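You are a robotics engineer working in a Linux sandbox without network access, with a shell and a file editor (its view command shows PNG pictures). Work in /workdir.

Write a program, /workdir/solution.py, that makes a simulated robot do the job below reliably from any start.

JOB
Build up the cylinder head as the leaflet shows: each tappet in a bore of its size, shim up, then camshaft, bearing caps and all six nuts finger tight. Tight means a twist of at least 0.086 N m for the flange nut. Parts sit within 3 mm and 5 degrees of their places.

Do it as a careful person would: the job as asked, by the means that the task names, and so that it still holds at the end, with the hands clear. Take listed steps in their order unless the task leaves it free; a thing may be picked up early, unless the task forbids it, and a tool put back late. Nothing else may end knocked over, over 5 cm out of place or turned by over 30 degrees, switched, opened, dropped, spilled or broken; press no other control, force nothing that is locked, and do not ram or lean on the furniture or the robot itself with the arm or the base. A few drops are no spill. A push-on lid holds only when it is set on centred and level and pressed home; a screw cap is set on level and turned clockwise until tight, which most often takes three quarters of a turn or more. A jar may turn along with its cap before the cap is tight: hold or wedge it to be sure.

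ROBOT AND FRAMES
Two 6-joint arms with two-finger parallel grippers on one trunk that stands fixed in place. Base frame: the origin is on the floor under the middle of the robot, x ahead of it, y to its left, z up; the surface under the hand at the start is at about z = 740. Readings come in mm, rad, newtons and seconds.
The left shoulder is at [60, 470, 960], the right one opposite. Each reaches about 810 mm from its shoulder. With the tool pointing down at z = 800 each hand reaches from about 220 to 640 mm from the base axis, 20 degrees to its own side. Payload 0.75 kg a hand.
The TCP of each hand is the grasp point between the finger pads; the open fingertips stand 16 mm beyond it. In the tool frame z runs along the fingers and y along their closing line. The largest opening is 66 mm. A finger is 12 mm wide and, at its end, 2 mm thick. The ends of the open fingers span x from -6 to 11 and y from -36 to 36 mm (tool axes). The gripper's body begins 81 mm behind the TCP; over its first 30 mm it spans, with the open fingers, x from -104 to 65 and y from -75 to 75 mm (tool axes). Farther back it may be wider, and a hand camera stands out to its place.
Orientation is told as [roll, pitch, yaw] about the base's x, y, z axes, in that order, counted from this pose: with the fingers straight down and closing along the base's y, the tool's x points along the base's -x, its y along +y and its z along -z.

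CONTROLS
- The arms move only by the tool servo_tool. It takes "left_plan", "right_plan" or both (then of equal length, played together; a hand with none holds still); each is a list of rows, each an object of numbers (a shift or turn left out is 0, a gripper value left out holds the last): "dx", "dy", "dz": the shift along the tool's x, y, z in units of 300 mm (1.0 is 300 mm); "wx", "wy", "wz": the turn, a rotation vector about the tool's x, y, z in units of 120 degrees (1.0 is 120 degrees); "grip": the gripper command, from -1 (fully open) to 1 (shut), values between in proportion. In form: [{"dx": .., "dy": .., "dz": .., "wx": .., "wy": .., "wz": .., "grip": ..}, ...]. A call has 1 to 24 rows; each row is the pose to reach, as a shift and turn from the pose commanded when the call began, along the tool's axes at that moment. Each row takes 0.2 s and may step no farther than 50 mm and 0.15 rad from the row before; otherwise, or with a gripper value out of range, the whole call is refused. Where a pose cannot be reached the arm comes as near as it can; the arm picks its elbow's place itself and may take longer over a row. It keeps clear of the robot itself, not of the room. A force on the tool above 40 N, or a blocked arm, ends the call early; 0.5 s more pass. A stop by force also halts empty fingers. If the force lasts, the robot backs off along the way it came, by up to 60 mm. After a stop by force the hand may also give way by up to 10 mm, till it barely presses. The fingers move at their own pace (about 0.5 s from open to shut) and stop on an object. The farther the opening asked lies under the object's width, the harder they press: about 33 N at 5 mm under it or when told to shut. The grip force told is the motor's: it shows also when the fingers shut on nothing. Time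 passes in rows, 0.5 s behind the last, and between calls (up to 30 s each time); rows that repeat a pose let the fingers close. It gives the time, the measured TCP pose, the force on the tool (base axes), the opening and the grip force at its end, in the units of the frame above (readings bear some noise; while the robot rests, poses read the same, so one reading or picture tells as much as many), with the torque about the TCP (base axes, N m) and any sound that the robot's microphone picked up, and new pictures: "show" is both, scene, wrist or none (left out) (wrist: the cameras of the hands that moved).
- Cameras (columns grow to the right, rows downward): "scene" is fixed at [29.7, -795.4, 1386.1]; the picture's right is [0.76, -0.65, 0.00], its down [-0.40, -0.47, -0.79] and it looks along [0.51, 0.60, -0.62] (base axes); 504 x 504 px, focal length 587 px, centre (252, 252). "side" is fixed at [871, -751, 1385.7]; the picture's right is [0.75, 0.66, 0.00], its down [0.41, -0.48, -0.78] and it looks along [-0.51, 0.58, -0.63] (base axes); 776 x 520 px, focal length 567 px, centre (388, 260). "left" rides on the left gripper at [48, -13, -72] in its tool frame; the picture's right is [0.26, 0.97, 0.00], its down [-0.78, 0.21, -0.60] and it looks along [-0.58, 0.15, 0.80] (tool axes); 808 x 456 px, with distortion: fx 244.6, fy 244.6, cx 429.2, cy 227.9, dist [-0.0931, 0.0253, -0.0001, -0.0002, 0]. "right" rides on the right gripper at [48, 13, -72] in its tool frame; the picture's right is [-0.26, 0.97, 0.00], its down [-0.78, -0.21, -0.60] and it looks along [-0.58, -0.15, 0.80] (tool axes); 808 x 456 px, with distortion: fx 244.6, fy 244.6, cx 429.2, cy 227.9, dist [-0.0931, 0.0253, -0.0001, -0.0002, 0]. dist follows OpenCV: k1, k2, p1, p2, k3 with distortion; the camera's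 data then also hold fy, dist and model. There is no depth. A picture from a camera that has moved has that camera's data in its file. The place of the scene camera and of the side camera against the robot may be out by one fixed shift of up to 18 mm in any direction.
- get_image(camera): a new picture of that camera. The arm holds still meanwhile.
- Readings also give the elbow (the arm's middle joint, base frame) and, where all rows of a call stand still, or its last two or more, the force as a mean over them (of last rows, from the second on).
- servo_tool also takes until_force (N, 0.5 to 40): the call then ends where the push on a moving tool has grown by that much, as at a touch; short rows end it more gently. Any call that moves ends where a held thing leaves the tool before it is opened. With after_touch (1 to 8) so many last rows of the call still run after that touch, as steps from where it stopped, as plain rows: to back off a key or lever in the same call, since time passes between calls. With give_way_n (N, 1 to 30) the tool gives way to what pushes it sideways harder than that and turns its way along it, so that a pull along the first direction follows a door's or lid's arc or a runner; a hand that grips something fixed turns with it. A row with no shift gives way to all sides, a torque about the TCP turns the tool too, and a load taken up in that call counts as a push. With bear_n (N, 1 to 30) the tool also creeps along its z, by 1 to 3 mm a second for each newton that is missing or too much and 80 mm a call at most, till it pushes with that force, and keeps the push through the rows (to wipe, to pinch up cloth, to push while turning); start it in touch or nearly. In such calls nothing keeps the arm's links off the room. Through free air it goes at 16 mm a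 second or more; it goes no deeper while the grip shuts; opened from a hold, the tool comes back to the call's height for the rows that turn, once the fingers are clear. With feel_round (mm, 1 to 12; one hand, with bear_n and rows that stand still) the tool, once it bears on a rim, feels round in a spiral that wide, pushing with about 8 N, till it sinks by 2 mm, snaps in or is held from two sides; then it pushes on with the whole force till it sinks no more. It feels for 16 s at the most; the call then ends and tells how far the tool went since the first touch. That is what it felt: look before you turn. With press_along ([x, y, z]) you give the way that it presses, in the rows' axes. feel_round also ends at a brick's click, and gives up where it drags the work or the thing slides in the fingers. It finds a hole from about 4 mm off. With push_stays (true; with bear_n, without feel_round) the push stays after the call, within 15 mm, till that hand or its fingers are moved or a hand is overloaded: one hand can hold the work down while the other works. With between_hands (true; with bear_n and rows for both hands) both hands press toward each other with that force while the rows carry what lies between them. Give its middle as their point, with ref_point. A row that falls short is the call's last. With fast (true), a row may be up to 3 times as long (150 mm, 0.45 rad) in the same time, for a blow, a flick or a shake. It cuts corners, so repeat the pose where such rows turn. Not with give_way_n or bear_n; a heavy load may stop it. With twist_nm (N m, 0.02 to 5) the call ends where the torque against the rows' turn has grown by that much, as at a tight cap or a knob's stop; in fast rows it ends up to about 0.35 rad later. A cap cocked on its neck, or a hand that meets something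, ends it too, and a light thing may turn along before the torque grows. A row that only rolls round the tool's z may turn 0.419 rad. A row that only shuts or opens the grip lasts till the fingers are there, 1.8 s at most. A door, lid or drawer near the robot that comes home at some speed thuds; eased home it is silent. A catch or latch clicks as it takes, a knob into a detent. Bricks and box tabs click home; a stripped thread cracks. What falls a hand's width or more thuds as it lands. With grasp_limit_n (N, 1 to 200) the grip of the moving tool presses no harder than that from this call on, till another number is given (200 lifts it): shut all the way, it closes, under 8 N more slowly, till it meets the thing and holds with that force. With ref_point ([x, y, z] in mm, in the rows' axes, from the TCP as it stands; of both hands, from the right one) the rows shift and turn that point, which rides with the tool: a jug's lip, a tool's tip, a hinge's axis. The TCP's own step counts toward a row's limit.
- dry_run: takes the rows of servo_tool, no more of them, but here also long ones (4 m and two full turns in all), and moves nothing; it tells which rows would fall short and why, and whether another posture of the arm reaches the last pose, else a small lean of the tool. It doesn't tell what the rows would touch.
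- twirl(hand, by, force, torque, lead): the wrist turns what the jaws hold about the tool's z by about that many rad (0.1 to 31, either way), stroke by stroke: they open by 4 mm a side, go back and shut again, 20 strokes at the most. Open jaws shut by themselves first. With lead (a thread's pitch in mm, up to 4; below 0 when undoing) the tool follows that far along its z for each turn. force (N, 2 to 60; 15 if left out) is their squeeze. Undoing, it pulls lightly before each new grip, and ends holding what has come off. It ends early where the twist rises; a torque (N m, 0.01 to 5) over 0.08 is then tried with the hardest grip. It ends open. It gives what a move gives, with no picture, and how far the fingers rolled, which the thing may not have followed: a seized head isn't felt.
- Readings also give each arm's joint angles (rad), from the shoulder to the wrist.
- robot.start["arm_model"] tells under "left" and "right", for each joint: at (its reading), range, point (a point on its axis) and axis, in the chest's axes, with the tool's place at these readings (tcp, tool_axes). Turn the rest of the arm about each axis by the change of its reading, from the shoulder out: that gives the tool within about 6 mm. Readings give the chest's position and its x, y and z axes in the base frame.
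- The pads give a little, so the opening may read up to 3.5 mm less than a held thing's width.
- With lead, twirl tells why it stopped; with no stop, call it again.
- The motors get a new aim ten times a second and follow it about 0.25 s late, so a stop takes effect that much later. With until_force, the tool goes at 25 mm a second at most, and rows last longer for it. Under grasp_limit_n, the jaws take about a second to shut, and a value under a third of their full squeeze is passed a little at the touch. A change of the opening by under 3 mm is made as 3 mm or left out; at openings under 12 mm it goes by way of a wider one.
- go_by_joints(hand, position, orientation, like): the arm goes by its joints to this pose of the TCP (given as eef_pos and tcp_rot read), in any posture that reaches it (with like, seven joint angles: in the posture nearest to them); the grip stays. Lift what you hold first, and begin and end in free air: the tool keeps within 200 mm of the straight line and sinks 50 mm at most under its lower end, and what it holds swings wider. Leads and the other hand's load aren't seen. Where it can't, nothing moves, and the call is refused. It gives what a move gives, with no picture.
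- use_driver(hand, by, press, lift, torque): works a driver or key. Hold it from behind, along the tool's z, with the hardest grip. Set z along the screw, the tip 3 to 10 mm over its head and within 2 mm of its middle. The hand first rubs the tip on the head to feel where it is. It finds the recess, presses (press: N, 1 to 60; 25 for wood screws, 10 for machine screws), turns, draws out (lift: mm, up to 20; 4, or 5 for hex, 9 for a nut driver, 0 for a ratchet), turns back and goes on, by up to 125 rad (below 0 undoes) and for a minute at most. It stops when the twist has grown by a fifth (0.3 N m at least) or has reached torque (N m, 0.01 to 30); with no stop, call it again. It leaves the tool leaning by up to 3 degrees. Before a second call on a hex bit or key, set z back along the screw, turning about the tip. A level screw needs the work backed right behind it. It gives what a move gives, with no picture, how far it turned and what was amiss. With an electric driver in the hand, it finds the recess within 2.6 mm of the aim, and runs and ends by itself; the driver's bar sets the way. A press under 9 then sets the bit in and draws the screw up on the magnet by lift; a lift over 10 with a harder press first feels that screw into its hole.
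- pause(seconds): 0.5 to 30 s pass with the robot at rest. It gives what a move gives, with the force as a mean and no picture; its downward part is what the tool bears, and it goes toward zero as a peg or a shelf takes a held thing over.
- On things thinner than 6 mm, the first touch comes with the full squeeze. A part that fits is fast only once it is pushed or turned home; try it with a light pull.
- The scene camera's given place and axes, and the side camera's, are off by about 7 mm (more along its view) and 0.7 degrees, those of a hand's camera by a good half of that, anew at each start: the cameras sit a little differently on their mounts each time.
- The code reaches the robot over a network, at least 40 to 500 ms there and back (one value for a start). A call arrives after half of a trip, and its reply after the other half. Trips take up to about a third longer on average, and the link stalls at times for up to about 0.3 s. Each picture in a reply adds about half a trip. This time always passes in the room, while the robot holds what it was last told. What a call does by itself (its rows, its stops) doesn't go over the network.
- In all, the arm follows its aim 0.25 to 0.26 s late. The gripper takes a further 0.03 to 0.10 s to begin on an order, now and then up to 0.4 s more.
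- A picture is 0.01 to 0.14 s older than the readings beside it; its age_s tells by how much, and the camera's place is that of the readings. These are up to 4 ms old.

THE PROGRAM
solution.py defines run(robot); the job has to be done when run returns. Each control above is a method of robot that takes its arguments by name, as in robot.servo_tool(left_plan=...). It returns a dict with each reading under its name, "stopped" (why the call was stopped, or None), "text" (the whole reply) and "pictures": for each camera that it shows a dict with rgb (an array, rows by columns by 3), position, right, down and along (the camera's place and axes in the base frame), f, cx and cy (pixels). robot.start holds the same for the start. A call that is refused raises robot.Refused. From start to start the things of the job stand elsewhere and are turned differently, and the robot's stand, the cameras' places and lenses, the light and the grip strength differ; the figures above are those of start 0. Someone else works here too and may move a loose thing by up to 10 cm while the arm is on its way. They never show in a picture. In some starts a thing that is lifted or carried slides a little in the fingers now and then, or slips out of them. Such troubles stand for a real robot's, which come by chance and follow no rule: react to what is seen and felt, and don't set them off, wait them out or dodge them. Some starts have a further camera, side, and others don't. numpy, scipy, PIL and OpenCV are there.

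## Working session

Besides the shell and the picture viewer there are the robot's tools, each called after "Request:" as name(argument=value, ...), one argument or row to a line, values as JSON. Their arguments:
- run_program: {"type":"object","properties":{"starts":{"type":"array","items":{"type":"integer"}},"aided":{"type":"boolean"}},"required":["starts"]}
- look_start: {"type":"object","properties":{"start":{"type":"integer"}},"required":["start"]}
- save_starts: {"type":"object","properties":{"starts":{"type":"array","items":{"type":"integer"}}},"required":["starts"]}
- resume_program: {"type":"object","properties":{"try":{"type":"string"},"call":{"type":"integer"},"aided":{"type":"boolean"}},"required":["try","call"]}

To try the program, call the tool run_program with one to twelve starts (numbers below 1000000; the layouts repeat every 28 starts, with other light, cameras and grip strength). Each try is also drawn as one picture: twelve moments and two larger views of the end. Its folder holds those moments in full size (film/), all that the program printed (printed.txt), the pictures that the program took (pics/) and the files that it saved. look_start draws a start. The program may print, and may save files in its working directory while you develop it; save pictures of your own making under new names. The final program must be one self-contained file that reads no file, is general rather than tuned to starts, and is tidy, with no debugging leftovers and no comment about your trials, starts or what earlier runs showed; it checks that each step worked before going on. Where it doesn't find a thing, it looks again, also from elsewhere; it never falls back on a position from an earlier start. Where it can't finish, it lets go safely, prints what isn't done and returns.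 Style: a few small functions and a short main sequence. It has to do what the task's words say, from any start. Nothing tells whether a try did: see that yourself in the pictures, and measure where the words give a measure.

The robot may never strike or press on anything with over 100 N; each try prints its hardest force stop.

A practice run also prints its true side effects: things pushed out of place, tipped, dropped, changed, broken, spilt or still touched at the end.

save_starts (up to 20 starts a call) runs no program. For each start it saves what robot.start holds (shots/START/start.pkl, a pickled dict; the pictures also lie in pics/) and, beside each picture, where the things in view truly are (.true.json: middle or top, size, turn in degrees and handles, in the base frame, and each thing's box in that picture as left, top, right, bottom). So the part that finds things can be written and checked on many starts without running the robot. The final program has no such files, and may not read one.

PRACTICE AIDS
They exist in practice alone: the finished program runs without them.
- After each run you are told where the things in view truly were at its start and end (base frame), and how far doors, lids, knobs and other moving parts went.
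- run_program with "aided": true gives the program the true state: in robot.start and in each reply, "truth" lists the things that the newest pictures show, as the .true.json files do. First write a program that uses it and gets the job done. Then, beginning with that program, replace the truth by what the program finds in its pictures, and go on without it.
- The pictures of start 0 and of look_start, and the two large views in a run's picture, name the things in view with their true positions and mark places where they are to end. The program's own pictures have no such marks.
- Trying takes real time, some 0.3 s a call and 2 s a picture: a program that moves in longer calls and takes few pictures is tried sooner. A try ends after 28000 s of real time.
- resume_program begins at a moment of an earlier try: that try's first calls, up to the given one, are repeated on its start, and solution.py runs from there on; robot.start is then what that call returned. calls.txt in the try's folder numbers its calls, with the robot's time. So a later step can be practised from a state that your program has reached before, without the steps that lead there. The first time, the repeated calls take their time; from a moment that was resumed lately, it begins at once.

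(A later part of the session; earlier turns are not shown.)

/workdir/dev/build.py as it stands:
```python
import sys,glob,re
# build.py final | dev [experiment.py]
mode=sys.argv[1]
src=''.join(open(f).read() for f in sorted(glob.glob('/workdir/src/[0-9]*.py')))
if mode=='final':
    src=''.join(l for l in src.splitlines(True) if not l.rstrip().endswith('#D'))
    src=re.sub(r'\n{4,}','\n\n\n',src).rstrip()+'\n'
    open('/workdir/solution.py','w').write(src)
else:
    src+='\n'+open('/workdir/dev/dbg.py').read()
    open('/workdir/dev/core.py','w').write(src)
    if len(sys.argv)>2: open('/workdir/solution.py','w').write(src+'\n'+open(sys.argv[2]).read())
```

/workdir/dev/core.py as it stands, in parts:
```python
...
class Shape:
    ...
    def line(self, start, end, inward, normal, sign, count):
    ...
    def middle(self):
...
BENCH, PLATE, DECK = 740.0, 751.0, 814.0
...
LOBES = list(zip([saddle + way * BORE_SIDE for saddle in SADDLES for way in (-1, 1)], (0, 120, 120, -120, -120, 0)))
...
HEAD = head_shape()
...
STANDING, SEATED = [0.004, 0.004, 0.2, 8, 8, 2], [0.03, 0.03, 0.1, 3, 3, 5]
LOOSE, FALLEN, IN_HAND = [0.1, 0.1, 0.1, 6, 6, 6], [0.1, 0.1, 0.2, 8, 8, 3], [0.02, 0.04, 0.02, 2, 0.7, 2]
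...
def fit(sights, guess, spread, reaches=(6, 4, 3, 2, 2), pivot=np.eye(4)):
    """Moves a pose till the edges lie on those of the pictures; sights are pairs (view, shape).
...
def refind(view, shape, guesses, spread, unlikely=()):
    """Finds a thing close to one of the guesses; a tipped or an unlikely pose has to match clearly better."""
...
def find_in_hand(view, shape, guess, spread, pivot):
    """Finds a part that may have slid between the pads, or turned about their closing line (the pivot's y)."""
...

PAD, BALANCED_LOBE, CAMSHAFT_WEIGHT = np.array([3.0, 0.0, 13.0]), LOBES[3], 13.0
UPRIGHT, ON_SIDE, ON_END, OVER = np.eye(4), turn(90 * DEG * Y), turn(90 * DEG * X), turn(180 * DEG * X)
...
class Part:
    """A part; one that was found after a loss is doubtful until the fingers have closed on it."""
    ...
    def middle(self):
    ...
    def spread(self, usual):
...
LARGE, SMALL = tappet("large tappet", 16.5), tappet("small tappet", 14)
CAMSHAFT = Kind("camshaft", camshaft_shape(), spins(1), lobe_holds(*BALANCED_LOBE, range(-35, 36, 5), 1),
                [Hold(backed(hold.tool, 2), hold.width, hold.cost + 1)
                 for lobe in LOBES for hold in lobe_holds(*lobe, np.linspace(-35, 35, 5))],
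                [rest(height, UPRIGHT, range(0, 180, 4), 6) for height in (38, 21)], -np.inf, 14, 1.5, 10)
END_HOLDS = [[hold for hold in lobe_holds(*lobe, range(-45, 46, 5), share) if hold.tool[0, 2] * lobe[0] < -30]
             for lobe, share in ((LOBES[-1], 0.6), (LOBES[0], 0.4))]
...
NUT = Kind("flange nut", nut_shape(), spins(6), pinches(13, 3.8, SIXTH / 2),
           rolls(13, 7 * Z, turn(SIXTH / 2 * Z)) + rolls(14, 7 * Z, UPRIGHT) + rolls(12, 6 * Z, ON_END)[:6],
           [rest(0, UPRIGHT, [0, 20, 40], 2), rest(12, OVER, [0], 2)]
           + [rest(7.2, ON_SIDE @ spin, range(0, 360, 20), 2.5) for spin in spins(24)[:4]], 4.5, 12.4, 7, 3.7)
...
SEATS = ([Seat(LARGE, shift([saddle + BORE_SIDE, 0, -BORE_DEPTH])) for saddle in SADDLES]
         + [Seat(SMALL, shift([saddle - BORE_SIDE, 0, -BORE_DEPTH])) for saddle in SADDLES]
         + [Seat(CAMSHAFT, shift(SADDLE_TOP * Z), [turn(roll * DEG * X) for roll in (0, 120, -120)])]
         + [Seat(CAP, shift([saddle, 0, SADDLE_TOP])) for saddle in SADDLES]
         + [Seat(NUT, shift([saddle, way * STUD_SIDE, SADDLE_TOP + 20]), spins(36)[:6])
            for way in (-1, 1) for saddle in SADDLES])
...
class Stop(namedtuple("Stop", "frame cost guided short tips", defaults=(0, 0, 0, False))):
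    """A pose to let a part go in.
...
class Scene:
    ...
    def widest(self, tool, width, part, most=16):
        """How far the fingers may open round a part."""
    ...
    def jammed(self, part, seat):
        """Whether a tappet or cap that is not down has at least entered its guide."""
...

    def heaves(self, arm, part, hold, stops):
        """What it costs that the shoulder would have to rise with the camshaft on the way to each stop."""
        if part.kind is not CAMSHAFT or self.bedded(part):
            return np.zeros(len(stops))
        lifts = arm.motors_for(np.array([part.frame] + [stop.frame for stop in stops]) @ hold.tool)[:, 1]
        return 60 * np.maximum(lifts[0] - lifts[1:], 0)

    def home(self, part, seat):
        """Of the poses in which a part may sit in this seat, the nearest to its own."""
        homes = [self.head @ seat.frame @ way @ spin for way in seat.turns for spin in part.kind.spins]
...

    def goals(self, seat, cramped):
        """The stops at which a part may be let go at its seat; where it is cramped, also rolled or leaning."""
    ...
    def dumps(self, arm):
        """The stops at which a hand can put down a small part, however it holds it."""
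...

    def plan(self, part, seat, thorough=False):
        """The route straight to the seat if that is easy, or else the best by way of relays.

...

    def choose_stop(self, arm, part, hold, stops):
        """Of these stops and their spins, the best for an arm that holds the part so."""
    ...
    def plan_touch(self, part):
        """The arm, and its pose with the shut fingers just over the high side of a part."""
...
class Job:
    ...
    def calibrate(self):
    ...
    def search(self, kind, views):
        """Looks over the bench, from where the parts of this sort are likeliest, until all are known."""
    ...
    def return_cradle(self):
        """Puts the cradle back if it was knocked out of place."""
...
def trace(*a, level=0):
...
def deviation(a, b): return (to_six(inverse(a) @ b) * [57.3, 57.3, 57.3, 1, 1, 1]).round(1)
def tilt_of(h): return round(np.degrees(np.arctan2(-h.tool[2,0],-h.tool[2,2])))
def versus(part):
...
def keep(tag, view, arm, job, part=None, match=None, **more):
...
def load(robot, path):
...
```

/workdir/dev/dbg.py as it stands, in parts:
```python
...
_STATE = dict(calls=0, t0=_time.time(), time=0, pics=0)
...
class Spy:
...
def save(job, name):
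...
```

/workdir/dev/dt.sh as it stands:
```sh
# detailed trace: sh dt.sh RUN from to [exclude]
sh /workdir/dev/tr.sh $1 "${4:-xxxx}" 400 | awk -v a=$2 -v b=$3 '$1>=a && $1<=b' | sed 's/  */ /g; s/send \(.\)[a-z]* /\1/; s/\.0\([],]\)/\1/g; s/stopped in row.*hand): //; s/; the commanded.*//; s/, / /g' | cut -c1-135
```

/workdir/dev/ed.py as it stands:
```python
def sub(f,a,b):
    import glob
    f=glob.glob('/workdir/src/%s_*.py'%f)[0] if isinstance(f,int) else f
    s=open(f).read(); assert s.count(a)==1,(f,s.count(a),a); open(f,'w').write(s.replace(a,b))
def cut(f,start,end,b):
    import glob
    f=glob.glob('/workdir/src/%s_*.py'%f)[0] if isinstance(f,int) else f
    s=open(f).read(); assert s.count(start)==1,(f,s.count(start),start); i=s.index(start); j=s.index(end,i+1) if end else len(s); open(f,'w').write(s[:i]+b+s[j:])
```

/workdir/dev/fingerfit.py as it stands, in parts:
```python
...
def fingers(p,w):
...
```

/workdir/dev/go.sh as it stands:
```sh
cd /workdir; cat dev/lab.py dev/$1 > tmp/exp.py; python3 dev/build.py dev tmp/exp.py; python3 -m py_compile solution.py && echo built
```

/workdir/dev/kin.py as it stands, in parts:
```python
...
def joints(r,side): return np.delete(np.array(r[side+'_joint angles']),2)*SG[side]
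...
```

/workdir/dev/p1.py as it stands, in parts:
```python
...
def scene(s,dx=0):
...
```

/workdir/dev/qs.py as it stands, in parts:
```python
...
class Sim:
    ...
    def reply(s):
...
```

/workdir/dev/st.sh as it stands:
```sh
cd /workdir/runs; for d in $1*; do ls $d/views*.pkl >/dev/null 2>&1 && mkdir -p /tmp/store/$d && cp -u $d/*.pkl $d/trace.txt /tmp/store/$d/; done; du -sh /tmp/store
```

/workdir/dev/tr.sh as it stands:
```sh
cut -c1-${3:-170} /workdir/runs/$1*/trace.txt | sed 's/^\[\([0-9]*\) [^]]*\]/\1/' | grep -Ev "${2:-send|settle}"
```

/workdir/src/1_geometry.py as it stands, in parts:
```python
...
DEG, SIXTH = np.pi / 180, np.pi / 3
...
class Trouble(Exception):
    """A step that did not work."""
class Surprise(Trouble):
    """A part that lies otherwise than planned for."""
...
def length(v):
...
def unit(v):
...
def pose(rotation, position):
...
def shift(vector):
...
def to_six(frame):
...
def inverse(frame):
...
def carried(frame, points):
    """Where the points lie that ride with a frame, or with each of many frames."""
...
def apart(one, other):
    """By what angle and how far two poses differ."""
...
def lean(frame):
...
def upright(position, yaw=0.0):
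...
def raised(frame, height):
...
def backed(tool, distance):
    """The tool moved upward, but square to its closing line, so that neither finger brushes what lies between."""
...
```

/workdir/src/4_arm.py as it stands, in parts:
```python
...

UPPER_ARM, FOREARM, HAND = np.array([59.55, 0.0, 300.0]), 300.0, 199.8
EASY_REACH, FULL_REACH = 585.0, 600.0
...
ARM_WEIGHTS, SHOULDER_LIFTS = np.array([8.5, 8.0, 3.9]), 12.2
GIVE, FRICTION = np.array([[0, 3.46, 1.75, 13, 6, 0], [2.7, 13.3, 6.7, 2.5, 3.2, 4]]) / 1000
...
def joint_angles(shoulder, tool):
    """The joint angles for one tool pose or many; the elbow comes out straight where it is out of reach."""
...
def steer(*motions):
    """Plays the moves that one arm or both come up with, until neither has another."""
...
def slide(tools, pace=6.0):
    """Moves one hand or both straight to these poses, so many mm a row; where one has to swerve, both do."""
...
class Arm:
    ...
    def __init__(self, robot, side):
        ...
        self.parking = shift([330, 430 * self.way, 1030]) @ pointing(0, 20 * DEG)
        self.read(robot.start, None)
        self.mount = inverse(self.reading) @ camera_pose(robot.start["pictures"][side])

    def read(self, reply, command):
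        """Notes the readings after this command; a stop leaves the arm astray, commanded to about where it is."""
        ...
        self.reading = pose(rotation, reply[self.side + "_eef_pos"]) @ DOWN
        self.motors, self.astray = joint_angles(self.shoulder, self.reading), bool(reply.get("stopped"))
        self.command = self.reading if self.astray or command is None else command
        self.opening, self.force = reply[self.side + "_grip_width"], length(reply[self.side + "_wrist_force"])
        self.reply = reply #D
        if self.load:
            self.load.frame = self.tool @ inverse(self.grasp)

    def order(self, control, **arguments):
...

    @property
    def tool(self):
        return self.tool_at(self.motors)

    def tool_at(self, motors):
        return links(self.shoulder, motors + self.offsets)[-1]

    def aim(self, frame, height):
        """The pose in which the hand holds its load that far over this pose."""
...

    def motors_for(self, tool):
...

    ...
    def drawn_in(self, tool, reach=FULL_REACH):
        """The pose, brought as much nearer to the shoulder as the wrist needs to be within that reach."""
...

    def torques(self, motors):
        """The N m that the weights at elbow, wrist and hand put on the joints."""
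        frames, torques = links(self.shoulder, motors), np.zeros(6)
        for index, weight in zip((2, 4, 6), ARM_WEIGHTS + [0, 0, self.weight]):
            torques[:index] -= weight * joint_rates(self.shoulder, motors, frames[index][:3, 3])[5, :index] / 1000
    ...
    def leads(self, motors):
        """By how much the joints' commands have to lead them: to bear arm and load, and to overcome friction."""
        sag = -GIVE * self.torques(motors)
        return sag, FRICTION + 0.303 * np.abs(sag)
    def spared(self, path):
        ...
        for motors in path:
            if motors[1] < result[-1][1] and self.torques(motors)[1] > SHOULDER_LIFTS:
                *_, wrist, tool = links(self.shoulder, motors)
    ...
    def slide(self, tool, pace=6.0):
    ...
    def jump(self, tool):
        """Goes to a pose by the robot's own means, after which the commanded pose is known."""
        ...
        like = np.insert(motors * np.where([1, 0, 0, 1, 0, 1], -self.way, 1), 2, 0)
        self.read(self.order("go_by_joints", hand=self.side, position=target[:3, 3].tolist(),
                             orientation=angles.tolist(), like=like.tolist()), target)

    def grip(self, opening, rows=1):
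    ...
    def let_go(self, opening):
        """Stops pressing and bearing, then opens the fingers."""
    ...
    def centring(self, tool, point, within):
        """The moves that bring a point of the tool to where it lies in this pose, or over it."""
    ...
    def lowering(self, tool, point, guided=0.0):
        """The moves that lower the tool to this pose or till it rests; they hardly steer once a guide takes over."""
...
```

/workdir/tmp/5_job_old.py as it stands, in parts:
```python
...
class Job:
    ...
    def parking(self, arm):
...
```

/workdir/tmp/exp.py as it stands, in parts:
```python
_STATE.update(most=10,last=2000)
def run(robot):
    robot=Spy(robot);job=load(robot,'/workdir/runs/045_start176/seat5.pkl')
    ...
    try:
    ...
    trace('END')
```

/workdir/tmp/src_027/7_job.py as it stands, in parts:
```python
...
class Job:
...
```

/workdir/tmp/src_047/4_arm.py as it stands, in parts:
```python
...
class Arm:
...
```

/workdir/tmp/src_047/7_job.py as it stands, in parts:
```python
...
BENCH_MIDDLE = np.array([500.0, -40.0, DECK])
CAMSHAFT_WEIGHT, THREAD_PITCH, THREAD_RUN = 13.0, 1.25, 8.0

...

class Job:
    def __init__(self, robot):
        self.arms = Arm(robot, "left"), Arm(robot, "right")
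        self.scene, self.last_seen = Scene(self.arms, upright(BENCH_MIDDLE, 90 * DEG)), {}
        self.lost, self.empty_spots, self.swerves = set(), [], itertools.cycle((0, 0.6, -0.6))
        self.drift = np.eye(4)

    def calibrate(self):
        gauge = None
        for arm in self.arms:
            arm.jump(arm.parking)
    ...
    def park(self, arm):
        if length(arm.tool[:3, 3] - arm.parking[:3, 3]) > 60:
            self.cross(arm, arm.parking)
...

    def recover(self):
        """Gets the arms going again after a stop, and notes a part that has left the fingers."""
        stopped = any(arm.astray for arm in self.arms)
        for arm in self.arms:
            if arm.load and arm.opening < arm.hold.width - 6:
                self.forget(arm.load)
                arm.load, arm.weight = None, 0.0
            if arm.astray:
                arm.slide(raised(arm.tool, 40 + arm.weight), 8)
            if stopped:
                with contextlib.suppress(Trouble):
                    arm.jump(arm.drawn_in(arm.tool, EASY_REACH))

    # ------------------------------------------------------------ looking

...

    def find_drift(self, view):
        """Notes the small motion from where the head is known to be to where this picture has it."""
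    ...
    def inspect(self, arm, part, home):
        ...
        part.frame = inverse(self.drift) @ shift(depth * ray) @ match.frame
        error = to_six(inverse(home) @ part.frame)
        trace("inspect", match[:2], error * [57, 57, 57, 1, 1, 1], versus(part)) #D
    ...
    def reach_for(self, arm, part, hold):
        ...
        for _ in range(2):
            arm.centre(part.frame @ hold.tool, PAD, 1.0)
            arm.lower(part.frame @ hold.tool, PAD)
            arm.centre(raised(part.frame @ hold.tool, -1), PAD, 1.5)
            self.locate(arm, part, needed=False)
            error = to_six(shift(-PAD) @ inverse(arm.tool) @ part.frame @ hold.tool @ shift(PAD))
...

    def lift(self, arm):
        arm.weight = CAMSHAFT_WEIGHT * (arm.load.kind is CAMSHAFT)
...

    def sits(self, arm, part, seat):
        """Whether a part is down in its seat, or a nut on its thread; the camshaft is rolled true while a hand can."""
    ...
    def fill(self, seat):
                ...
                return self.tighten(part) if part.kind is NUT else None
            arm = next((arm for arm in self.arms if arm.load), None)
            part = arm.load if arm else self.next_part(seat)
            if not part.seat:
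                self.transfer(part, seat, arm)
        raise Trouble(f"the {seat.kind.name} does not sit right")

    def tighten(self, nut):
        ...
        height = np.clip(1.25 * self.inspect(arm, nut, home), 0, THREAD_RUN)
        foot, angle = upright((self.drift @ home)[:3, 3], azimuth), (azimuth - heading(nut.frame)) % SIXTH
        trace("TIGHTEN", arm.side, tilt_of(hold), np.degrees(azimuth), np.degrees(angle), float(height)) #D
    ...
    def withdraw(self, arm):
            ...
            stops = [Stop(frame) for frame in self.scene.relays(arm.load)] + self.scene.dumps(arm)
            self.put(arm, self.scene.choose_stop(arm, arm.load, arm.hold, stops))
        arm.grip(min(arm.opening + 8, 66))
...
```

```bash
cd /workdir && cat > tmp/e.py <<'E'
from ed import *
sub(5,'''PAD, BALANCED_LOBE, CAMSHAFT_WEIGHT = np.array([3.0, 0.0, 13.0]), LOBES[3], 13.0''','''BALANCED_LOBE, CAMSHAFT_WEIGHT = LOBES[3], 13.0''')
sub(4,'''UPPER_ARM, FOREARM, HAND = np.array([59.55, 0.0, 300.0]), 300.0, 199.8''','''UPPER_ARM, FOREARM, HAND, PAD = np.array([59.55, 0.0, 300.0]), 300.0, 199.8, np.array([3.0, 0.0, 13.0])''')
sub(4,'''    def aim(self, frame, height):''','''    @property
    def foot(self):
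        """The point, in the tool's frame, by which the load is steered: on its long axis, under the pads."""
        return carried(inverse(self.grasp), carried(self.hold.tool, PAD) * X)

    def aim(self, frame, height):''')
sub(4,'''    def torques(self, motors):
        """The N m that the weights at elbow, wrist and hand put on the joints."""''','''    def torques(self, motors, burden):
        """The N m that the weights at elbow, wrist and hand, and this burden in it, put on the joints."""''')
sub(4,"ARM_WEIGHTS + [0, 0, self.weight]","ARM_WEIGHTS + [0, 0, burden]")
sub(4,"sag = -GIVE * self.torques(motors)","sag = -GIVE * self.torques(motors, self.weight)")
sub(4,"self.torques(motors)[1] > SHOULDER_LIFTS","self.torques(motors, self.weight)[1] > SHOULDER_LIFTS")
cut(6,'''    def heaves(self''','''    def home(self''','''    def heaves(self, arm, part, hold, stops):
        """What it costs on the way to each stop if the shoulder is too weak to rise with the camshaft."""
        if not hold.weight or self.bedded(part):
            return np.zeros(len(stops))
        motors = arm.motors_for(np.array([part.frame] + [stop.frame for stop in stops]) @ hold.tool)
        weak = arm.torques(motors[0], hold.weight)[1] > SHOULDER_LIFTS - 0.2
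        return weak * (0.5 + 60 * np.maximum(motors[0, 1] - motors[1:, 1], 0))

''')
sub(6,'''    def plan(self, part, seat, thorough=False):''','''    def plan_shared(self, part, seat):
        """The holds by which both hands share the camshaft's weight, and its stop; None unless both reach it."""
        if part.kind is not CAMSHAFT or self.bedded(part) or part.frame[1, 0] < 0.9:
            return None
        stops, tables = self.goals(seat, False), []
        for arm, holds in zip(self.arms, END_HOLDS):
            efforts = np.array([self.efforts(arm, part, hold, [Stop(part.frame), *stops])[:, 0] for hold in holds])
            strains = [hold.cost + self.heaves(arm, part, hold, stops) for hold in holds]
            tables.append(efforts[:, :1] + efforts[:, 1:] + strains)
        costs = np.min(tables, 1).sum(0) + [stop.cost for stop in stops]
        holds = [holds[table[:, costs.argmin()].argmin()] for holds, table in zip(END_HOLDS, tables)]
        trace("PLAN camshaft SHARED", part.frame[:3, 3], costs, [tilt_of(hold) for hold in holds]) #D
        return (holds, stops[costs.argmin()]) if costs.min() < 12 else None

    def plan(self, part, seat, thorough=False):''')
# ---- job
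sub(7,"CAMSHAFT_WEIGHT, THREAD_PITCH, THREAD_RUN = 13.0, 1.25, 8.0","OVER_STUDS, THREAD_PITCH, THREAD_RUN = DECK + 102, 1.25, 8.0")
sub(7,'''itertools.cycle((0, 0.6, -0.6))
        self.drift = np.eye(4)
''','''itertools.cycle((0, 0.6, -0.6))

    @property
    def holders(self):
        return [arm for arm in self.arms if arm.load]
''')
sub(7,'''        if length(arm.tool[:3, 3] - arm.parking[:3, 3]) > 60:''','''        if length(arm.tool[:3, 3] - arm.parking[:3, 3]) > 60 and not arm.load:''')
sub(7,'''        self.drift = np.eye(4)
        self.cross''','''        arm.drift = np.eye(4)
        self.cross''')
cut(7,'''    def recover(self):''','''    # ------------------------------------------------------------ looking''','''    def recover(self):
        """Gets the arms going again after a stop, and notes a part that has left the fingers."""
        for arm in self.holders:
            if arm.opening < arm.hold.width - 6:
                if self.holders == [arm]:
                    self.forget(arm.load)
                arm.load, arm.weight = None, 0.0
        if any(arm.astray for arm in self.arms):
            slide({arm: raised(arm.tool, 40 + arm.weight) for arm in self.arms if arm.astray}, 8)
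            for arm in self.arms:
                with contextlib.suppress(Trouble):
                    arm.jump(arm.drawn_in(arm.tool, FULL_REACH if self.holders[1:] else EASY_REACH))

''')
sub(7,'''class Job:
''','''def hoist(tools):
    """Carries the camshaft by its ends, level over the studs, till the hands are in these poses."""
    for ends in ({arm: arm.tool for arm in tools}, tools):
        slide({arm: raised(end, OVER_STUDS - end[2, 3]) for arm, end in ends.items()})
    slide(tools)


class Job:
''')
cut(7,'''    def find_drift(self, view):''','''        error = to_six(inverse(home) @ part.frame)''','''    def find_drift(self, arm, view):
        head = self.scene.head
        pivot = shift(carried(inverse(head), view.camera[:3, 3] + 100 * view.camera[:3, 2]))
        match = fit([(view, HEAD)], arm.drift @ head, [0.01, 0.01, 0.01, 2, 2, 2], pivot=pivot)
        trace("head", match[:2], deviation(self.scene.head, match.frame)) #D
        if match.count > 40 and match.share > 0.4:
            arm.drift = match.frame @ inverse(head)

    def find_load(self, arm, by_head):
        """Finds how the part lies in the fingers, and where the head is; gives the part's place as by the head."""
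        part, view = arm.load, self.look(arm)
        if by_head:
            self.find_drift(arm, view)
        part.frame, view.at_hand = arm.tool @ inverse(arm.grasp), True
        match = find_in_hand(view, part.kind.shape, part.frame, part.spread(IN_HAND), arm.grasp @ shift(PAD))
        trace("in hand", match[:2], deviation(arm.hold.tool @ shift(PAD), inverse(match.frame) @ arm.tool @ shift(PAD)), "w", arm.opening, "lean", np.degrees(lean(match.frame)), versus(part)) #D
        keep("hand", view, arm, self, part=part, match=match) #D
        if match.share > 0.3 and match.count > 30 and not part.rolled:
            part.frame, arm.grasp = match.frame, inverse(match.frame) @ arm.tool
        return carried(inverse(arm.drift), part.frame[:3, 3])

    def check_load(self, by_head=False):
        """Two hands have to agree how far along the camshaft is; a part that has slid in one hand needs a new plan."""
        places = [self.find_load(arm, by_head) for arm in self.holders]
        trace("PLACES", *places) if places[1:] else None #D
        for arm, place in zip(self.holders, places):
            arm.drift = shift((place - np.mean(places, 0)) * Y) @ arm.drift
            if not places[1:] and np.any(apart(arm.hold.tool @ shift(PAD), arm.grasp @ shift(PAD)) > [7 * DEG, 4]):
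                arm.hold = arm.hold._replace(tool=arm.grasp)
                raise Surprise(f"the {arm.load.kind.name} has slid in the fingers")

    def inspect(self, arm, part, home):
        """Finds a part that was let go; gives how far over its home it sits, or infinity if it is not in line."""
        view = self.look(arm)
        self.find_drift(arm, view)
        match = refind(view, part.kind.shape, [part.frame, arm.drift @ home], part.spread(SEATED), part.rollings)
        ray, aside = unit(match.frame[:3, 3] - view.camera[:3, 3]), (arm.drift @ home - match.frame)[:2, 3]
        depth = np.clip(ray[:2] @ aside / (ray[:2] @ ray[:2] + 0.15), -4, 4) * (part.kind is NUT)
        part.frame = inverse(arm.drift) @ shift(depth * ray) @ match.frame
''')
sub(7,'''            arm.centre(part.frame @ hold.tool, PAD, 1.0)
            arm.lower(part.frame @ hold.tool, PAD)
            arm.centre(raised(part.frame @ hold.tool, -1), PAD, 1.5)
''','''            steer(arm.centring(part.frame @ hold.tool, PAD, 1.0))
            steer(arm.lowering(part.frame @ hold.tool, PAD))
            steer(arm.centring(raised(part.frame @ hold.tool, -1), PAD, 1.5))
''')
cut(7,'''    def lift(self, arm):''','''    def sits(self''','''    def lift(self):
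        for arm in self.holders:
            arm.weight = arm.hold.weight
        for rise in (1, 35)[not self.holders[0].weight:]:
            slide({arm: raised(arm.tool, rise) for arm in self.holders})
        self.check_load()

    def put(self, stop):
        """Sets the held part down at a stop and lets go; if it doesn't go in, it tries a little to each side."""
        arms, part, by_head = self.holders, self.holders[0].load, stop.frame[2, 3] > DECK - 25
        leeway = part.kind.leeway if stop.guided else 10 if part.rolled else 5
        tools = {arm: raised(stop.frame @ arm.grasp, stop.guided + 25) for arm in arms}
        if arms[1:]:
            hoist(tools)
        else:
            self.travel(arms[0], tools[arms[0]])
        self.check_load(by_head)
        across = unit((stop.frame @ arms[0].grasp)[:3, 1] * [1, 1, 0])
        for ahead, aside in ((0, 0), (1.8, 0.5), (-1.8, 0.5), (0, -1.3), (3.5, 0), (-3.5, 0)):
            frame = shift(ahead * np.cross(across, Z) + aside * across) @ stop.frame
            slide({arm: arm.aim(frame, stop.guided + 8) for arm in arms}, 4)
            for within in (1.2, 0.6) if stop.guided else (1.2,):
                self.check_load(by_head)
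                steer(*(arm.centring(arm.aim(frame, stop.guided + 3), arm.foot, within) for arm in arms))
            steer(*(arm.lowering(arm.aim(frame, 0 if stop.guided else -2), arm.foot, stop.guided) for arm in arms))
            places = [self.find_load(arm, by_head) for arm in arms]
            trace("lowered", *(places - stop.frame[:3, 3])) #D
            if np.mean(places, 0)[2] - frame[2, 3] < leeway:
                return self.release()
        raise Trouble(f"the {part.kind.name} would not go down")

    def drag(self, arm, frame):
        """Shifts or turns the held thing where it lies, as far as it will go toward this pose, and lets go."""
        with contextlib.suppress(Trouble):
            arm.slide(frame @ arm.grasp)
        self.release()

    def press(self, part):
        """Pushes with shut fingers on a part that has jammed in its seat."""
        arm, tool = self.scene.plan_touch(part)
        arm.grip(0)
        self.travel(arm, raised(tool, 25))
        self.find_drift(arm, self.look(arm))
        arm.slide(raised(arm.drift @ tool, 6))
        steer(arm.lowering(raised(arm.drift @ tool, -5), PAD))
        arm.slide(raised(arm.tool, 50))
        arm.grip(self.scene.widest(arm.tool, 0, part, 48))
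        return arm

    def release(self):
        for arm in self.holders:
            arm.let_go(self.scene.widest(arm.tool, arm.opening + 1, arm.load))
            arm.slide(backed(arm.tool, 35))

    def lay_back(self, part, origins):
        """The hands that still hold the camshaft bring it back to where they took it."""
        if any(arm.weight for arm in self.holders):
            hoist({arm: raised(origins[arm], 25) for arm in self.holders})
            steer(*(arm.lowering(raised(origins[arm], -15), PAD) for arm in self.holders))
            self.forget(part)
        self.release()

    def carry_with_both(self, part, seat, holds, stop):
        """Lays the camshaft in with both hands, as it is too heavy for one."""
        origins = {}
        try:
            for arm, hold in zip(self.arms, holds):
                self.take(arm, part, hold)
                origins[arm] = arm.tool
            self.lift()
            self.put(stop)
        except Trouble as trouble: #D
            trace("TROUBLE with both", trouble) #D
            self.persist(3, self.lay_back, part, origins) #D
            raise #D
        except Trouble:
            self.persist(3, self.lay_back, part, origins)
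            raise
        self.confirm(self.arms[1], part, seat, stop)

    def carry_with_one(self, part, seat):
        """Makes the next move that brings a part nearer to its seat; a hand may hold it already."""
        arm = next(iter(self.holders), None)
        if part.fallen and not (arm or part.moves):
            self.find_bare_spot(self.arms[int(part.middle[1] < 0)])
        route, bedded = self.scene.plan(part, seat, bool(arm)), self.scene.bedded(part)
        if not arm:
            arm = route.arm
            if route.cost == np.inf:
                self.forget(part)
                raise Trouble(f"no way to bring the {part.kind.name} to its place")
            self.take(arm, part, route.hold)
            if route.drags:
                self.drag(arm, raised(route.stops[0].frame, 3))
                return self.forget(part)
            if not bedded:
                self.lift()
        stop = self.scene.choose_stop(arm, part, arm.hold, route.stops + self.scene.dumps(arm))
        trace("STOP", "roll" if bedded and not arm.weight else "seat" if stop.guided else "relay", stop.frame[:3, 3], "lean", np.degrees(lean(stop.frame)), stop.short, "hand", 180 - np.degrees(lean(arm.tool)), 180 - np.degrees(lean(stop.frame @ arm.hold.tool))) #D
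        if bedded and not arm.weight:
            self.drag(arm, pose(stop.frame[:3, :3], [*part.frame[:2, 3], stop.frame[2, 3] - CAMSHAFT.aim]))
        else:
            self.put(stop)
        self.confirm(arm, part, seat, stop)

    def confirm(self, arm, part, seat, stop):
        """Checks how a part has come to lie that was let go at this stop."""
        part.frame, part.moves = pose(stop.frame[:3, :3], part.frame[:3, 3]), part.moves + 1
        if stop.tips:
            self.identify(part)
        elif stop.guided and self.sits(arm, part, seat):
            part.seat = seat
        elif stop.guided and self.scene.jammed(part, seat) and self.sits(self.press(part), part, seat):
            part.seat = seat

''')
sub(7,'''            arm = next((arm for arm in self.arms if arm.load), None)
            part = arm.load if arm else self.next_part(seat)
            if not part.seat:
                self.transfer(part, seat, arm)
''','''            part = self.holders[0].load if self.holders else self.next_part(seat)
            shared = not self.holders and self.scene.plan_shared(part, seat)
            if shared:
                self.carry_with_both(part, seat, *shared)
            elif not part.seat:
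                self.carry_with_one(part, seat)
''')
sub(7,"upright((self.drift @ home)[:3, 3], azimuth)","upright((arm.drift @ home)[:3, 3], azimuth)")
sub(7,"self.put(arm, self.scene.choose_stop(arm, arm.load, arm.hold, stops))","self.put(self.scene.choose_stop(arm, arm.load, arm.hold, stops))")
E
dev/py ../tmp/e.py; grep -n "self.drift" src/7_job.py; cat dev/y11.py dev/cm.sh; cat dev/lab.py | head -20
```

```text
_STATE.update(most=9,last=330)
def run(robot):
    rng=np.random.default_rng(int(robot.start['pictures']['scene']['rgb'].sum()))
    left=[int(rng.choice([6,7,8,9,10,11,12,14,16,19,22,25,28,31]))]
    follow=Arm.follow
    def hooked(arm,path,openings=None):
        if arm.weight and left[0]>0:
            if len(path)>=left[0]:
                follow(arm,path[:left[0]]);left[0]=0
                trace('DROP',arm.load.frame[:3,3]);arm.grip(60);arm.grip(60);arm.weight=0.0
                follow(arm,arm.line(arm.tool,raised(arm.tool,25),8));arm.grip(0);raise Trouble('dropped')
            left[0]-=len(path)
        follow(arm,path,openings)
    Arm.follow=hooked
    robot=Spy(robot);job=Job(robot);job.calibrate()
    for kind in (CAMSHAFT,CAP,NUT): job.search(kind,4)
    job.scene.parts=[p for p in job.scene.parts if p.kind not in(LARGE,SMALL)]
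    for seat in SEATS[:6]:
        p=Part(seat.kind,job.scene.head@seat.frame);p.seat=seat;job.scene.parts.append(p)
    save(job,'seat5')
    try:
        job.persist(9,job.fill,SEATS[6]);save(job,'seat6');job.return_cradle()
    except (Trouble,SystemExit) as t: trace('FAILED',t)
    trace('END')
for d in /workdir/runs/$1*; do echo "== $(basename $d)"; sed -n '/SAVED seat5/,/SAVED seat7/p' $d/trace.txt | grep -E "PLAN cam|shut|STOP|found camshaft|TROUBLE|!! st|CRADLE|SAVED|END|FAILED|DROP|inspect" | sed 's/ [0-9]*s c[0-9]*\]/]/; s/; the comm.*//; s/ off .*//; s/stopped in row.*hand): //' | grep -vE "TROUBLE the (held|force|arm was)|SAVED seat5" | cut -c1-${2:-130}; done
```

```bash
cd /workdir && cat > tmp/e.py <<'E'
from ed import *
sub(4,'''        self.motors, self.astray = joint_angles(self.shoulder, self.reading), bool(reply.get("stopped"))
        self.command = self.reading if self.astray or command is None else command
''','''        self.motors, self.command = joint_angles(self.shoulder, self.reading), command
''')
sub(4,'''        self.reply = reply #D
''','''        self.reply = reply #D
        if reply.get("stopped"):
            self.command, self.astray = self.reading, True
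''')
sub(4,'''        self.read(robot.start, None)
''','''        self.read(robot.start, None)
        self.command, self.astray = self.reading, False
''')
sub(4,'''        self.read(self.order("go_by_joints", hand=self.side, position=target[:3, 3].tolist(),
                             orientation=angles.tolist(), like=like.tolist()), target)
''','''        reply = self.order("go_by_joints", hand=self.side, position=target[:3, 3].tolist(),
                           orientation=angles.tolist(), like=like.tolist())
        self.astray = False
        self.read(reply, target)
''')
E
dev/py ../tmp/e.py; cat > dev/y14.py <<'E'
_STATE.update(most=5,last=330)
def run(robot):
    robot=Spy(robot);job=Job(robot);job.calibrate()
    job.search(CAMSHAFT,4)
    job.scene.parts=[p for p in job.scene.parts if p.kind not in(LARGE,SMALL)]
    for seat in SEATS[:6]:
        p=Part(seat.kind,job.scene.head@seat.frame);p.seat=seat;job.scene.parts.append(p)
    save(job,'seat5')
    try:
        job.persist(4,job.fill,SEATS[6]);save(job,'seat6');job.return_cradle()
    except (Trouble,SystemExit) as t: trace('FAILED',t)
    trace('END')
E
sh dev/go.sh y14.py; grep -n "class Spy" -A22 dev/dbg.py | cut -c1-170
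```

```text
built
14:class Spy:
15-    def __init__(s, robot): s.robot, s.start, s.Refused, s.truth = robot, robot.start, robot.Refused, robot.start.get("truth")
16-    def __getattr__(s, name):
17-        if _STATE["calls"] > _STATE.get("last", 1e9) + 100: raise SystemExit("too many calls")
18-        def call(**kw):
19-            r = getattr(s.robot, name)(**kw); _STATE["calls"] += 1; _STATE["time"] = r.get("time", _STATE["time"])
20-            if r.get("truth"): s.truth = _STATE["truth"] = r["truth"]
21-            if r.get("pictures"): _STATE["pics"] = _STATE["calls"]
22-            if any("reach" in k for k in r): trace("!! reach", [k for k in r if "reach" in k])
23-            if r.get("stopped"): trace("!! stopped", r["stopped"])
24-            if "sound" in r.get("text", "") or "heard" in r.get("text", ""): trace("!! sound", [l for l in r["text"].split("\n") if "sound" in l or "heard" in l])
25-            return r
26-        return call
27-def deviation(a, b): return (to_six(inverse(a) @ b) * [57.3, 57.3, 57.3, 1, 1, 1]).round(1)
28-def tilt_of(h): return round(np.degrees(np.arctan2(-h.tool[2,0],-h.tool[2,2])))
29-def versus(part):
30-    c = carried(part.frame, (part.kind.shape.low + part.kind.shape.high) / 2)
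31-    t = [t for t in _STATE.get("truth") or [] if t["name"] == part.kind.name]
32-    if not t: return ""
33-    t = min(t, key=lambda t: length(t["centre"] - c))
34-    return "TRUE %s yaw %s tilt %s off %s" % (t["centre"], t["yaw"], t["tilt"], (c - t["centre"]).round(1))
35-def keep(tag, view, arm, job, part=None, match=None, **more):
36-    d = dict(tag=tag, call=_STATE["calls"], jpg=cv2.imencode(".png", view.rgb)[1], camera=view.camera, focal=view.focal, centre=view.centre, lens=view.lens,
```

Request:
run_program(
  starts=[17,23],
  aided=true,
)

```text
start 17: the program ran to its end; ended at 182 s after 96 calls; force stops 0; side effects: none; picture: runs/048_start17/film.png
truly, at the start (base frame, mm): large tappet middle [489.0, 373.0, 757.0], turned -105.0 degrees; small tappet middle [470.0, 305.0, 757.0], turned -105.0 degrees; large tappet middle [410.0, 322.0, 757.0], turned -105.0 degrees; small tappet middle [548.0, 356.0, 757.0], turned -105.0 degrees; large tappet middle [429.0, 389.0, 757.0], turned -105.0 degrees; small tappet middle [530.0, 289.0, 757.0], turned -105.0 degrees; camshaft middle [338.0, 2.0, 780.0], turned -101.0 degrees; bearing cap middle [478.0, -288.0, 754.0], turned -93.0 degrees; bearing cap middle [475.0, -346.0, 754.0], turned -93.0 degrees; bearing cap middle [472.0, -404.0, 754.0], turned -93.0 degrees; flange nut middle [399.0, -284.0, 750.0], turned -93.0 degrees; flange nut middle [353.0, -281.0, 750.0], turned -93.0 degrees; flange nut middle [396.0, -342.0, 750.0], turned -93.0 degrees; flange nut middle [350.0, -339.0, 750.0], turned -93.0 degrees; flange nut middle [393.0, -400.0, 750.0], turned -93.0 degrees; flange nut middle [347.0, -397.0, 750.0], turned -93.0 degrees
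truly, at the end (base frame, mm): large tappet middle [489.0, 373.0, 757.0], turned -105.0 degrees; small tappet middle [470.0, 305.0, 757.0], turned -105.0 degrees; large tappet middle [410.0, 322.0, 757.0], turned -105.0 degrees; small tappet middle [548.0, 356.0, 757.0], turned -105.0 degrees; large tappet middle [429.0, 389.0, 757.0], turned -105.0 degrees; small tappet middle [530.0, 289.0, 757.0], turned -105.0 degrees; camshaft middle [500.0, 9.0, 842.0], turned -90.0 degrees; bearing cap middle [478.0, -288.0, 754.0], turned -93.0 degrees; bearing cap middle [475.0, -346.0, 754.0], turned -93.0 degrees; bearing cap middle [472.0, -404.0, 754.0], turned -93.0 degrees; flange nut middle [399.0, -284.0, 750.0], turned -93.0 degrees; flange nut middle [353.0, -281.0, 750.0], turned -93.0 degrees; flange nut middle [396.0, -342.0, 750.0], turned -93.0 degrees; flange nut middle [350.0, -339.0, 750.0], turned -93.0 degrees; flange nut middle [393.0, -400.0, 750.0], turned -93.0 degrees; flange nut middle [347.0, -397.0, 750.0], turned -93.0 degrees

start 23: the program ran to its end; ended at 188 s after 104 calls; force stops 0; side effects: none; picture: runs/048_start23/film.png
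truly, at the start (base frame, mm): large tappet middle [658.0, 279.0, 757.0], turned -128.0 degrees; small tappet middle [615.0, 224.0, 757.0], turned -128.0 degrees; large tappet middle [566.0, 262.0, 757.0], turned -128.0 degrees; small tappet middle [707.0, 241.0, 757.0], turned -128.0 degrees; large tappet middle [609.0, 317.0, 757.0], turned -128.0 degrees; small tappet middle [664.0, 186.0, 757.0], turned -128.0 degrees; camshaft middle [434.0, -86.0, 780.0], turned -92.0 degrees; bearing cap middle [647.0, -371.0, 754.0], turned -102.0 degrees; bearing cap middle [634.0, -427.0, 754.0], turned -102.0 degrees; bearing cap middle [622.0, -484.0, 754.0], turned -102.0 degrees; flange nut middle [570.0, -354.0, 750.0], turned -102.0 degrees; flange nut middle [525.0, -344.0, 750.0], turned -102.0 degrees; flange nut middle [557.0, -410.0, 750.0], turned -102.0 degrees; flange nut middle [512.0, -400.0, 750.0], turned -102.0 degrees; flange nut middle [545.0, -467.0, 750.0], turned -102.0 degrees; flange nut middle [500.0, -457.0, 750.0], turned -102.0 degrees
truly, at the end (base frame, mm): large tappet middle [658.0, 279.0, 757.0], turned -128.0 degrees; small tappet middle [615.0, 224.0, 757.0], turned -128.0 degrees; large tappet middle [566.0, 262.0, 757.0], turned -128.0 degrees; small tappet middle [707.0, 241.0, 757.0], turned -128.0 degrees; large tappet middle [609.0, 317.0, 757.0], turned -128.0 degrees; small tappet middle [664.0, 186.0, 757.0], turned -128.0 degrees; camshaft middle [600.0, -41.0, 842.0], turned -90.0 degrees; bearing cap middle [647.0, -371.0, 754.0], turned -102.0 degrees; bearing cap middle [634.0, -427.0, 754.0], turned -102.0 degrees; bearing cap middle [622.0, -484.0, 754.0], turned -102.0 degrees; flange nut middle [570.0, -354.0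, 750.0], turned -102.0 degrees; flange nut middle [525.0, -344.0, 750.0], turned -102.0 degrees; flange nut middle [557.0, -410.0, 750.0], turned -102.0 degrees; flange nut middle [512.0, -400.0, 750.0], turned -102.0 degrees; flange nut middle [545.0, -467.0, 750.0], turned -102.0 degrees; flange nut middle [500.0, -457.0, 750.0], turned -102.0 degrees
```

```bash
cd /workdir && sh dev/st.sh 048 >/dev/null; sh dev/cm.sh 048; sh dev/dt.sh 048_start23 74 100 "centre\|head" | cut -c1-125
```

```text
== 048_start17
[38] PLAN camshaft SHARED [338.5 -18.4 781.1] [0.6 1 inf inf inf inf] [-15, 15]
[51] shut 33.7 32.8
[62] shut 33.5 32.8
[91] inspect (195, 0.66) [-2.3 0.2 -0 -0.6 0 0.6] TRUE [500.0, 9.0, 842.0] yaw -90.0 tilt 3
[91] SAVED seat6 91
[96] CRADLE (96, 1.0) [-0 0 -0.1 -0.5 1.3 1.6]
[96] END
== 048_start23
[38] PLAN camshaft SHARED [434.9 -108.4 780.4] [2.6 2.8 inf inf inf inf] [-20, -15]
[54] shut 33.5 32.8
[66] shut 33.5 32.8
[98] inspect (73, 0.72) [-1.6 0 0 0.3 0.1 -0.2] TRUE [600.0, -41.0, 842.0] yaw -90.0 tilt 1
[98] SAVED seat6 98
[104] CRADLE (102, 0.99) [-0.1 0 0.5 0.6 0.8 0.6]
[104] END
74 l5 at [599.7 61.5 888.2] e [-1 -23 -1 3 -11 4] q [-645 982 640 -24 1037 -2066] w 33.5 F [2.5 -1.4 -1.7] 
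74 r5 at [599.9 -187.5 890.3] e [-3 -9 -10 7 -1 -5] q [427 826 872 193 1189 1926] w 33.8 F [0.2 0.9 -1.2] 
75 head (78 0.9) [-0 0.2 -0 -0.5 0.7 1.3]
75 in hand (104 0.62) [2.1 -1.6 1.3 -0.4 -0.3 0.2] w 33.5 lean 1.6 TRUE [600 -42 881] yaw -90.0 tilt 1 off [ 2.1 -1.7 0.9]
76 head (81 1.0) [-0 0.1 0.1 0.2 0.5 0.5]
76 in hand (53 0.57) [1.7 -1.9 0.2 -0.2 -0.1 0.3] w 33.8 lean 1.45 TRUE [600 -42 881] yaw -90.0 tilt 1 off [ 1.5 -1.1 2. ]
76 PLACES [602 -63.7 882.6] [602.1 -63.7 882.7]
77 l5 at [600.2 62 871.4] e [-5 -51 -6 4 -5 5] q [-653 982 698 9 971 -2092] w 33.5 F [11.7 -7.5 -4.2] 
77 r5 at [601.5 -186.9 875.3] e [-1 -20 -5 6 -8 1] q [425 869 836 196 1206 1920] w 33.5 F [-15 -5.4 -5.4] 
78 head (67 0.88) [0 -0 0.1 -0.2 -0.1 1.1]
78 in hand (96 0.57) [2 -2.9 1.1 -0.5 -0.3 0.2] w 33.5 lean 1.65 TRUE [601 -41 865] yaw -90.0 tilt 2 off [ 2.8 -2.1 0.2]
79 head (79 1.0) [0 -0 0.1 0.3 0.8 0.6]
79 in hand (46 0.49) [3.2 -1.9 0.6 -0.2 -0.2 -0.2] w 33.5 lean 1.66 TRUE [601 -41 865] yaw -90.0 tilt 2 off [ 1. -1.6 2.2]
79 PLACES [602.5 -63.1 866.7] [602.8 -63 866.3]
79 centre [0.9 0.5 4]
79 centre [1.4 0.5 6.9]
80 r2 at [601.1 -186.9 874.9] e [-5 -17 -14 15 1 6] q [426 873 829 195 1214 1922] w 33.5 F [-13.8 -5.9 -4.8] 
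80 centre [0.9 0.5 6.5]
81 head (68 0.91) [-0 0 0.1 -0.2 -0.2 1.4]
81 in hand (99 0.59) [2 -3 1 -0.5 -0.3 0.2] w 33.5 lean 1.75 TRUE [601 -41 865] yaw -90.0 tilt 2 off [ 1.6 -2.1 2.2]
82 head (79 1.0) [-0 0.3 0.1 -0 1 -0.9]
82 in hand (49 0.53) [3.3 -1.7 0.6 -0.1 -0.1 -0.4] w 33.5 lean 1.46 TRUE [601 -41 865] yaw -90.0 tilt 2 off [ 0.6 -1.6 1.1]
82 PLACES [602.3 -63.1 866.6] [602.8 -63.1 866.4]
82 centre [0.8 0.5 3.8]
82 centre [1.2 0.7 7.1]
83 l2 at [598.3 61.4 870.7] e [-4 -19 -25 6 -4 2] q [-658 982 699 17 976 -2099] w 33.5 F [-8.5 5.9 -4] 
83 r2 at [599.1 -187.3 874.6] e [-3 -13 -15 6 -1 5] q [423 872 832 206 1222 1923] w 33.5 F [-12.4 -4.7 -3.6] 
83 centre [-1 -0.1 3]
83 centre [-0.8 0.3 6.8]
84 l2 at [600.3 60.2 870.4] e [-2 -25 -9 2 -18 2] q [-660 993 679 29 981 -2105] w 33.5 F [-13.5 10.3 -4.9] 
84 r2 at [601 -188.4 874.7] e [-2 -6 -25 3 3 1] q [421 872 833 203 1214 1919] w 33.5 F [-4.3 -1.8 -2] 
84 centre [1 -1.2 2.7]
84 centre [1.1 -0.8 6.9]
85 l2 at [597.8 62.6 866] e [-2 -24 -4 1 -9 8] q [-661 995 683 37 994 -2114] w 33.5 F [-11.1 7.7 -4.7] 
85 r2 at [599.1 -186 869.1] e [1 -13 -21 5 4 4] q [424 883 830 208 1216 1921] w 33.5 F [-11.8 -6.7 -4.8] 
85 centre [-1.6 1.3 -1.9]
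85 centre [-0.9 1.6 1.2]
86 l2 at [599.5 61.9 866.4] e [-2 -26 -19 -2 -14 12] q [-663 1000 674 45 992 -2118] w 33.5 F [-14.7 10.5 -5.8] 
86 r2 at [600.9 -186.9 869.5] e [-3 -17 -7 3 -5 -0] q [423 890 815 204 1224 1921] w 33.5 F [-12.4 -5.8 -3.2] 
86 centre [0.2 0.5 -1.5]
86 centre [0.9 0.6 1.6]
87 r2 at [600.1 -187.6 869.5] e [-3 -14 -0 5 1 3] q [422 889 817 206 1228 1923] w 33.5 F [-3 -1.4 -1.7] 
87 lower [0.2 0.5 14] strain 0.0
87 lower [0.1 0 17.1] strain 2.68
88 l2 at [599.8 60.9 864.9] e [-2 -22 -25 -2 -7 11] q [-664 1003 675 46 984 -2119] w 33.5 F [-9.7 8.5 -6.2] 
88 r2 at [600.9 -187.9 867.8] e [2 -17 -12 3 -9 -3] q [422 895 810 203 1230 1921] w 33.5 F [-13.3 -6.1 -3.9] 
88 lower [0.5 -0.4 12.6] strain 1.3
88 lower [0.9 -0.3 15.4] strain 0.05
89 l2 at [597.8 62.4 858.2] e [1 -20 -19 -0 8 10] q [-664 1003 694 44 976 -2119] w 33.5 F [5.7 -4.7 -1.6] 
89 r2 at [598.9 -186.2 862.4] e [1 -23 1 5 -2 2] q [424 903 811 208 1230 1924] w 33.5 F [2.8 1.4 -2.2] 
89 lower [-1.6 1.1 5.8] strain 3.06
89 lower [-1.3 1.4 10] strain 0.0
90 l2 at [597.4 61.6 853.7] e [1 -19 -4 3 -10 3] q [-664 1010 694 42 970 -2122] w 33.5 F [-3.9 3.2 -2.5] 
90 r2 at [598.7 -186.9 858.4] e [-4 -20 -5 -1 -9 -6] q [423 910 812 207 1229 1924] w 33.5 F [-8.1 -2.2 -4.2] 
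90 lower [-1.9 0.3 1.3] strain 3.76
90 lower [-1.5 0.7 6] strain 0.0
91 l2 at [598.2 61.7 851.8] e [-1 -24 -4 -0 -14 -6] q [-664 1017 688 44 971 -2116] w 33.5 F [-10 9 -3.4] 
91 r2 at [599.2 -186.7 853.1] e [1 -11 -14 3 9 -4] q [424 912 826 207 1207 1922] w 33.5 F [5.5 1.9 -0.4] 
91 lower [-1.2 0.4 -0.6] strain 0.0
91 lower [-1 0.8 0.7] strain 6.06
92 head (62 0.85) [-0 -0.3 0 -0.2 0.3 0]
92 in hand (96 0.57) [2.1 -4.1 0.9 -0.6 -0.2 -0] w 33.5 lean 0.83 TRUE [599 -41 845] yaw -90.0 tilt 1 off [ 2.2 -2.2 -0.8]
93 head (82 0.99) [0.1 -0 0.1 0.3 0.9 0.2]
93 in hand (46 0.49) [4.2 -2.8 0.5 -0.1 -0.1 -0.6] w 33.5 lean 0.84 TRUE [599 -41 845] yaw -90.0 tilt 1 off [ 1.3 -1.4 -1.7]
93 lowered [-1.3 0.5 2.2] [-0.6 0.7 1.5]
94 l4 at [598.5 61.4 851.7] e [-0 -34 -8 2 2 -2] q [-664 1016 689 42 967 -2113] w 50.5 F [3.8 -1.9 -0.3] 
95 l6 at [585.5 62.3 885.8] e [-3 -49 -7 -2 7 -3] q [-677 916 770 54 983 -2131] w 50.5 F [13.5 -10.3 -1.7] 
96 r4 at [600.3 -186.4 853] e [1 -32 -9 -0 7 -1] q [423 911 828 209 1199 1923] w 50.5 F [9.7 4.1 0] 
97 r6 at [596.4 -187 887.2] e [2 -51 -24 -1 11 4] q [425 862 808 205 1265 1939] w 50.5 F [-0.4 0.6 -4.3] 
98 head (90 0.99) [0.1 -0.2 0 0.1 1 -0.2]
98 inspect (73 0.72) [-1.6 0 0 0.3 0.1 -0.2] TRUE [600 -41 842] yaw -90.0 tilt 1 off [ 1.9 -2.1 0.1]
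98 SAVED seat6 98
98 cross left 780 [330 430 1030]
99 l21 at [331.6 432 1031.3] e [-6 -22 5 5 6 -7] q [-206 -503 2190 136 1116 -176] w 50.5 F [4.7 -1.6 2.2] 
99 cross right 900 [380.5 -147 983.2]
100 r2 at [596.4 -186.7 900.8] e [-1 -55 -12 -0 -0 3] q [425 857 773 203 1305 1946] w 50.5 F [-0.4 -0.6 -3.3] 
```

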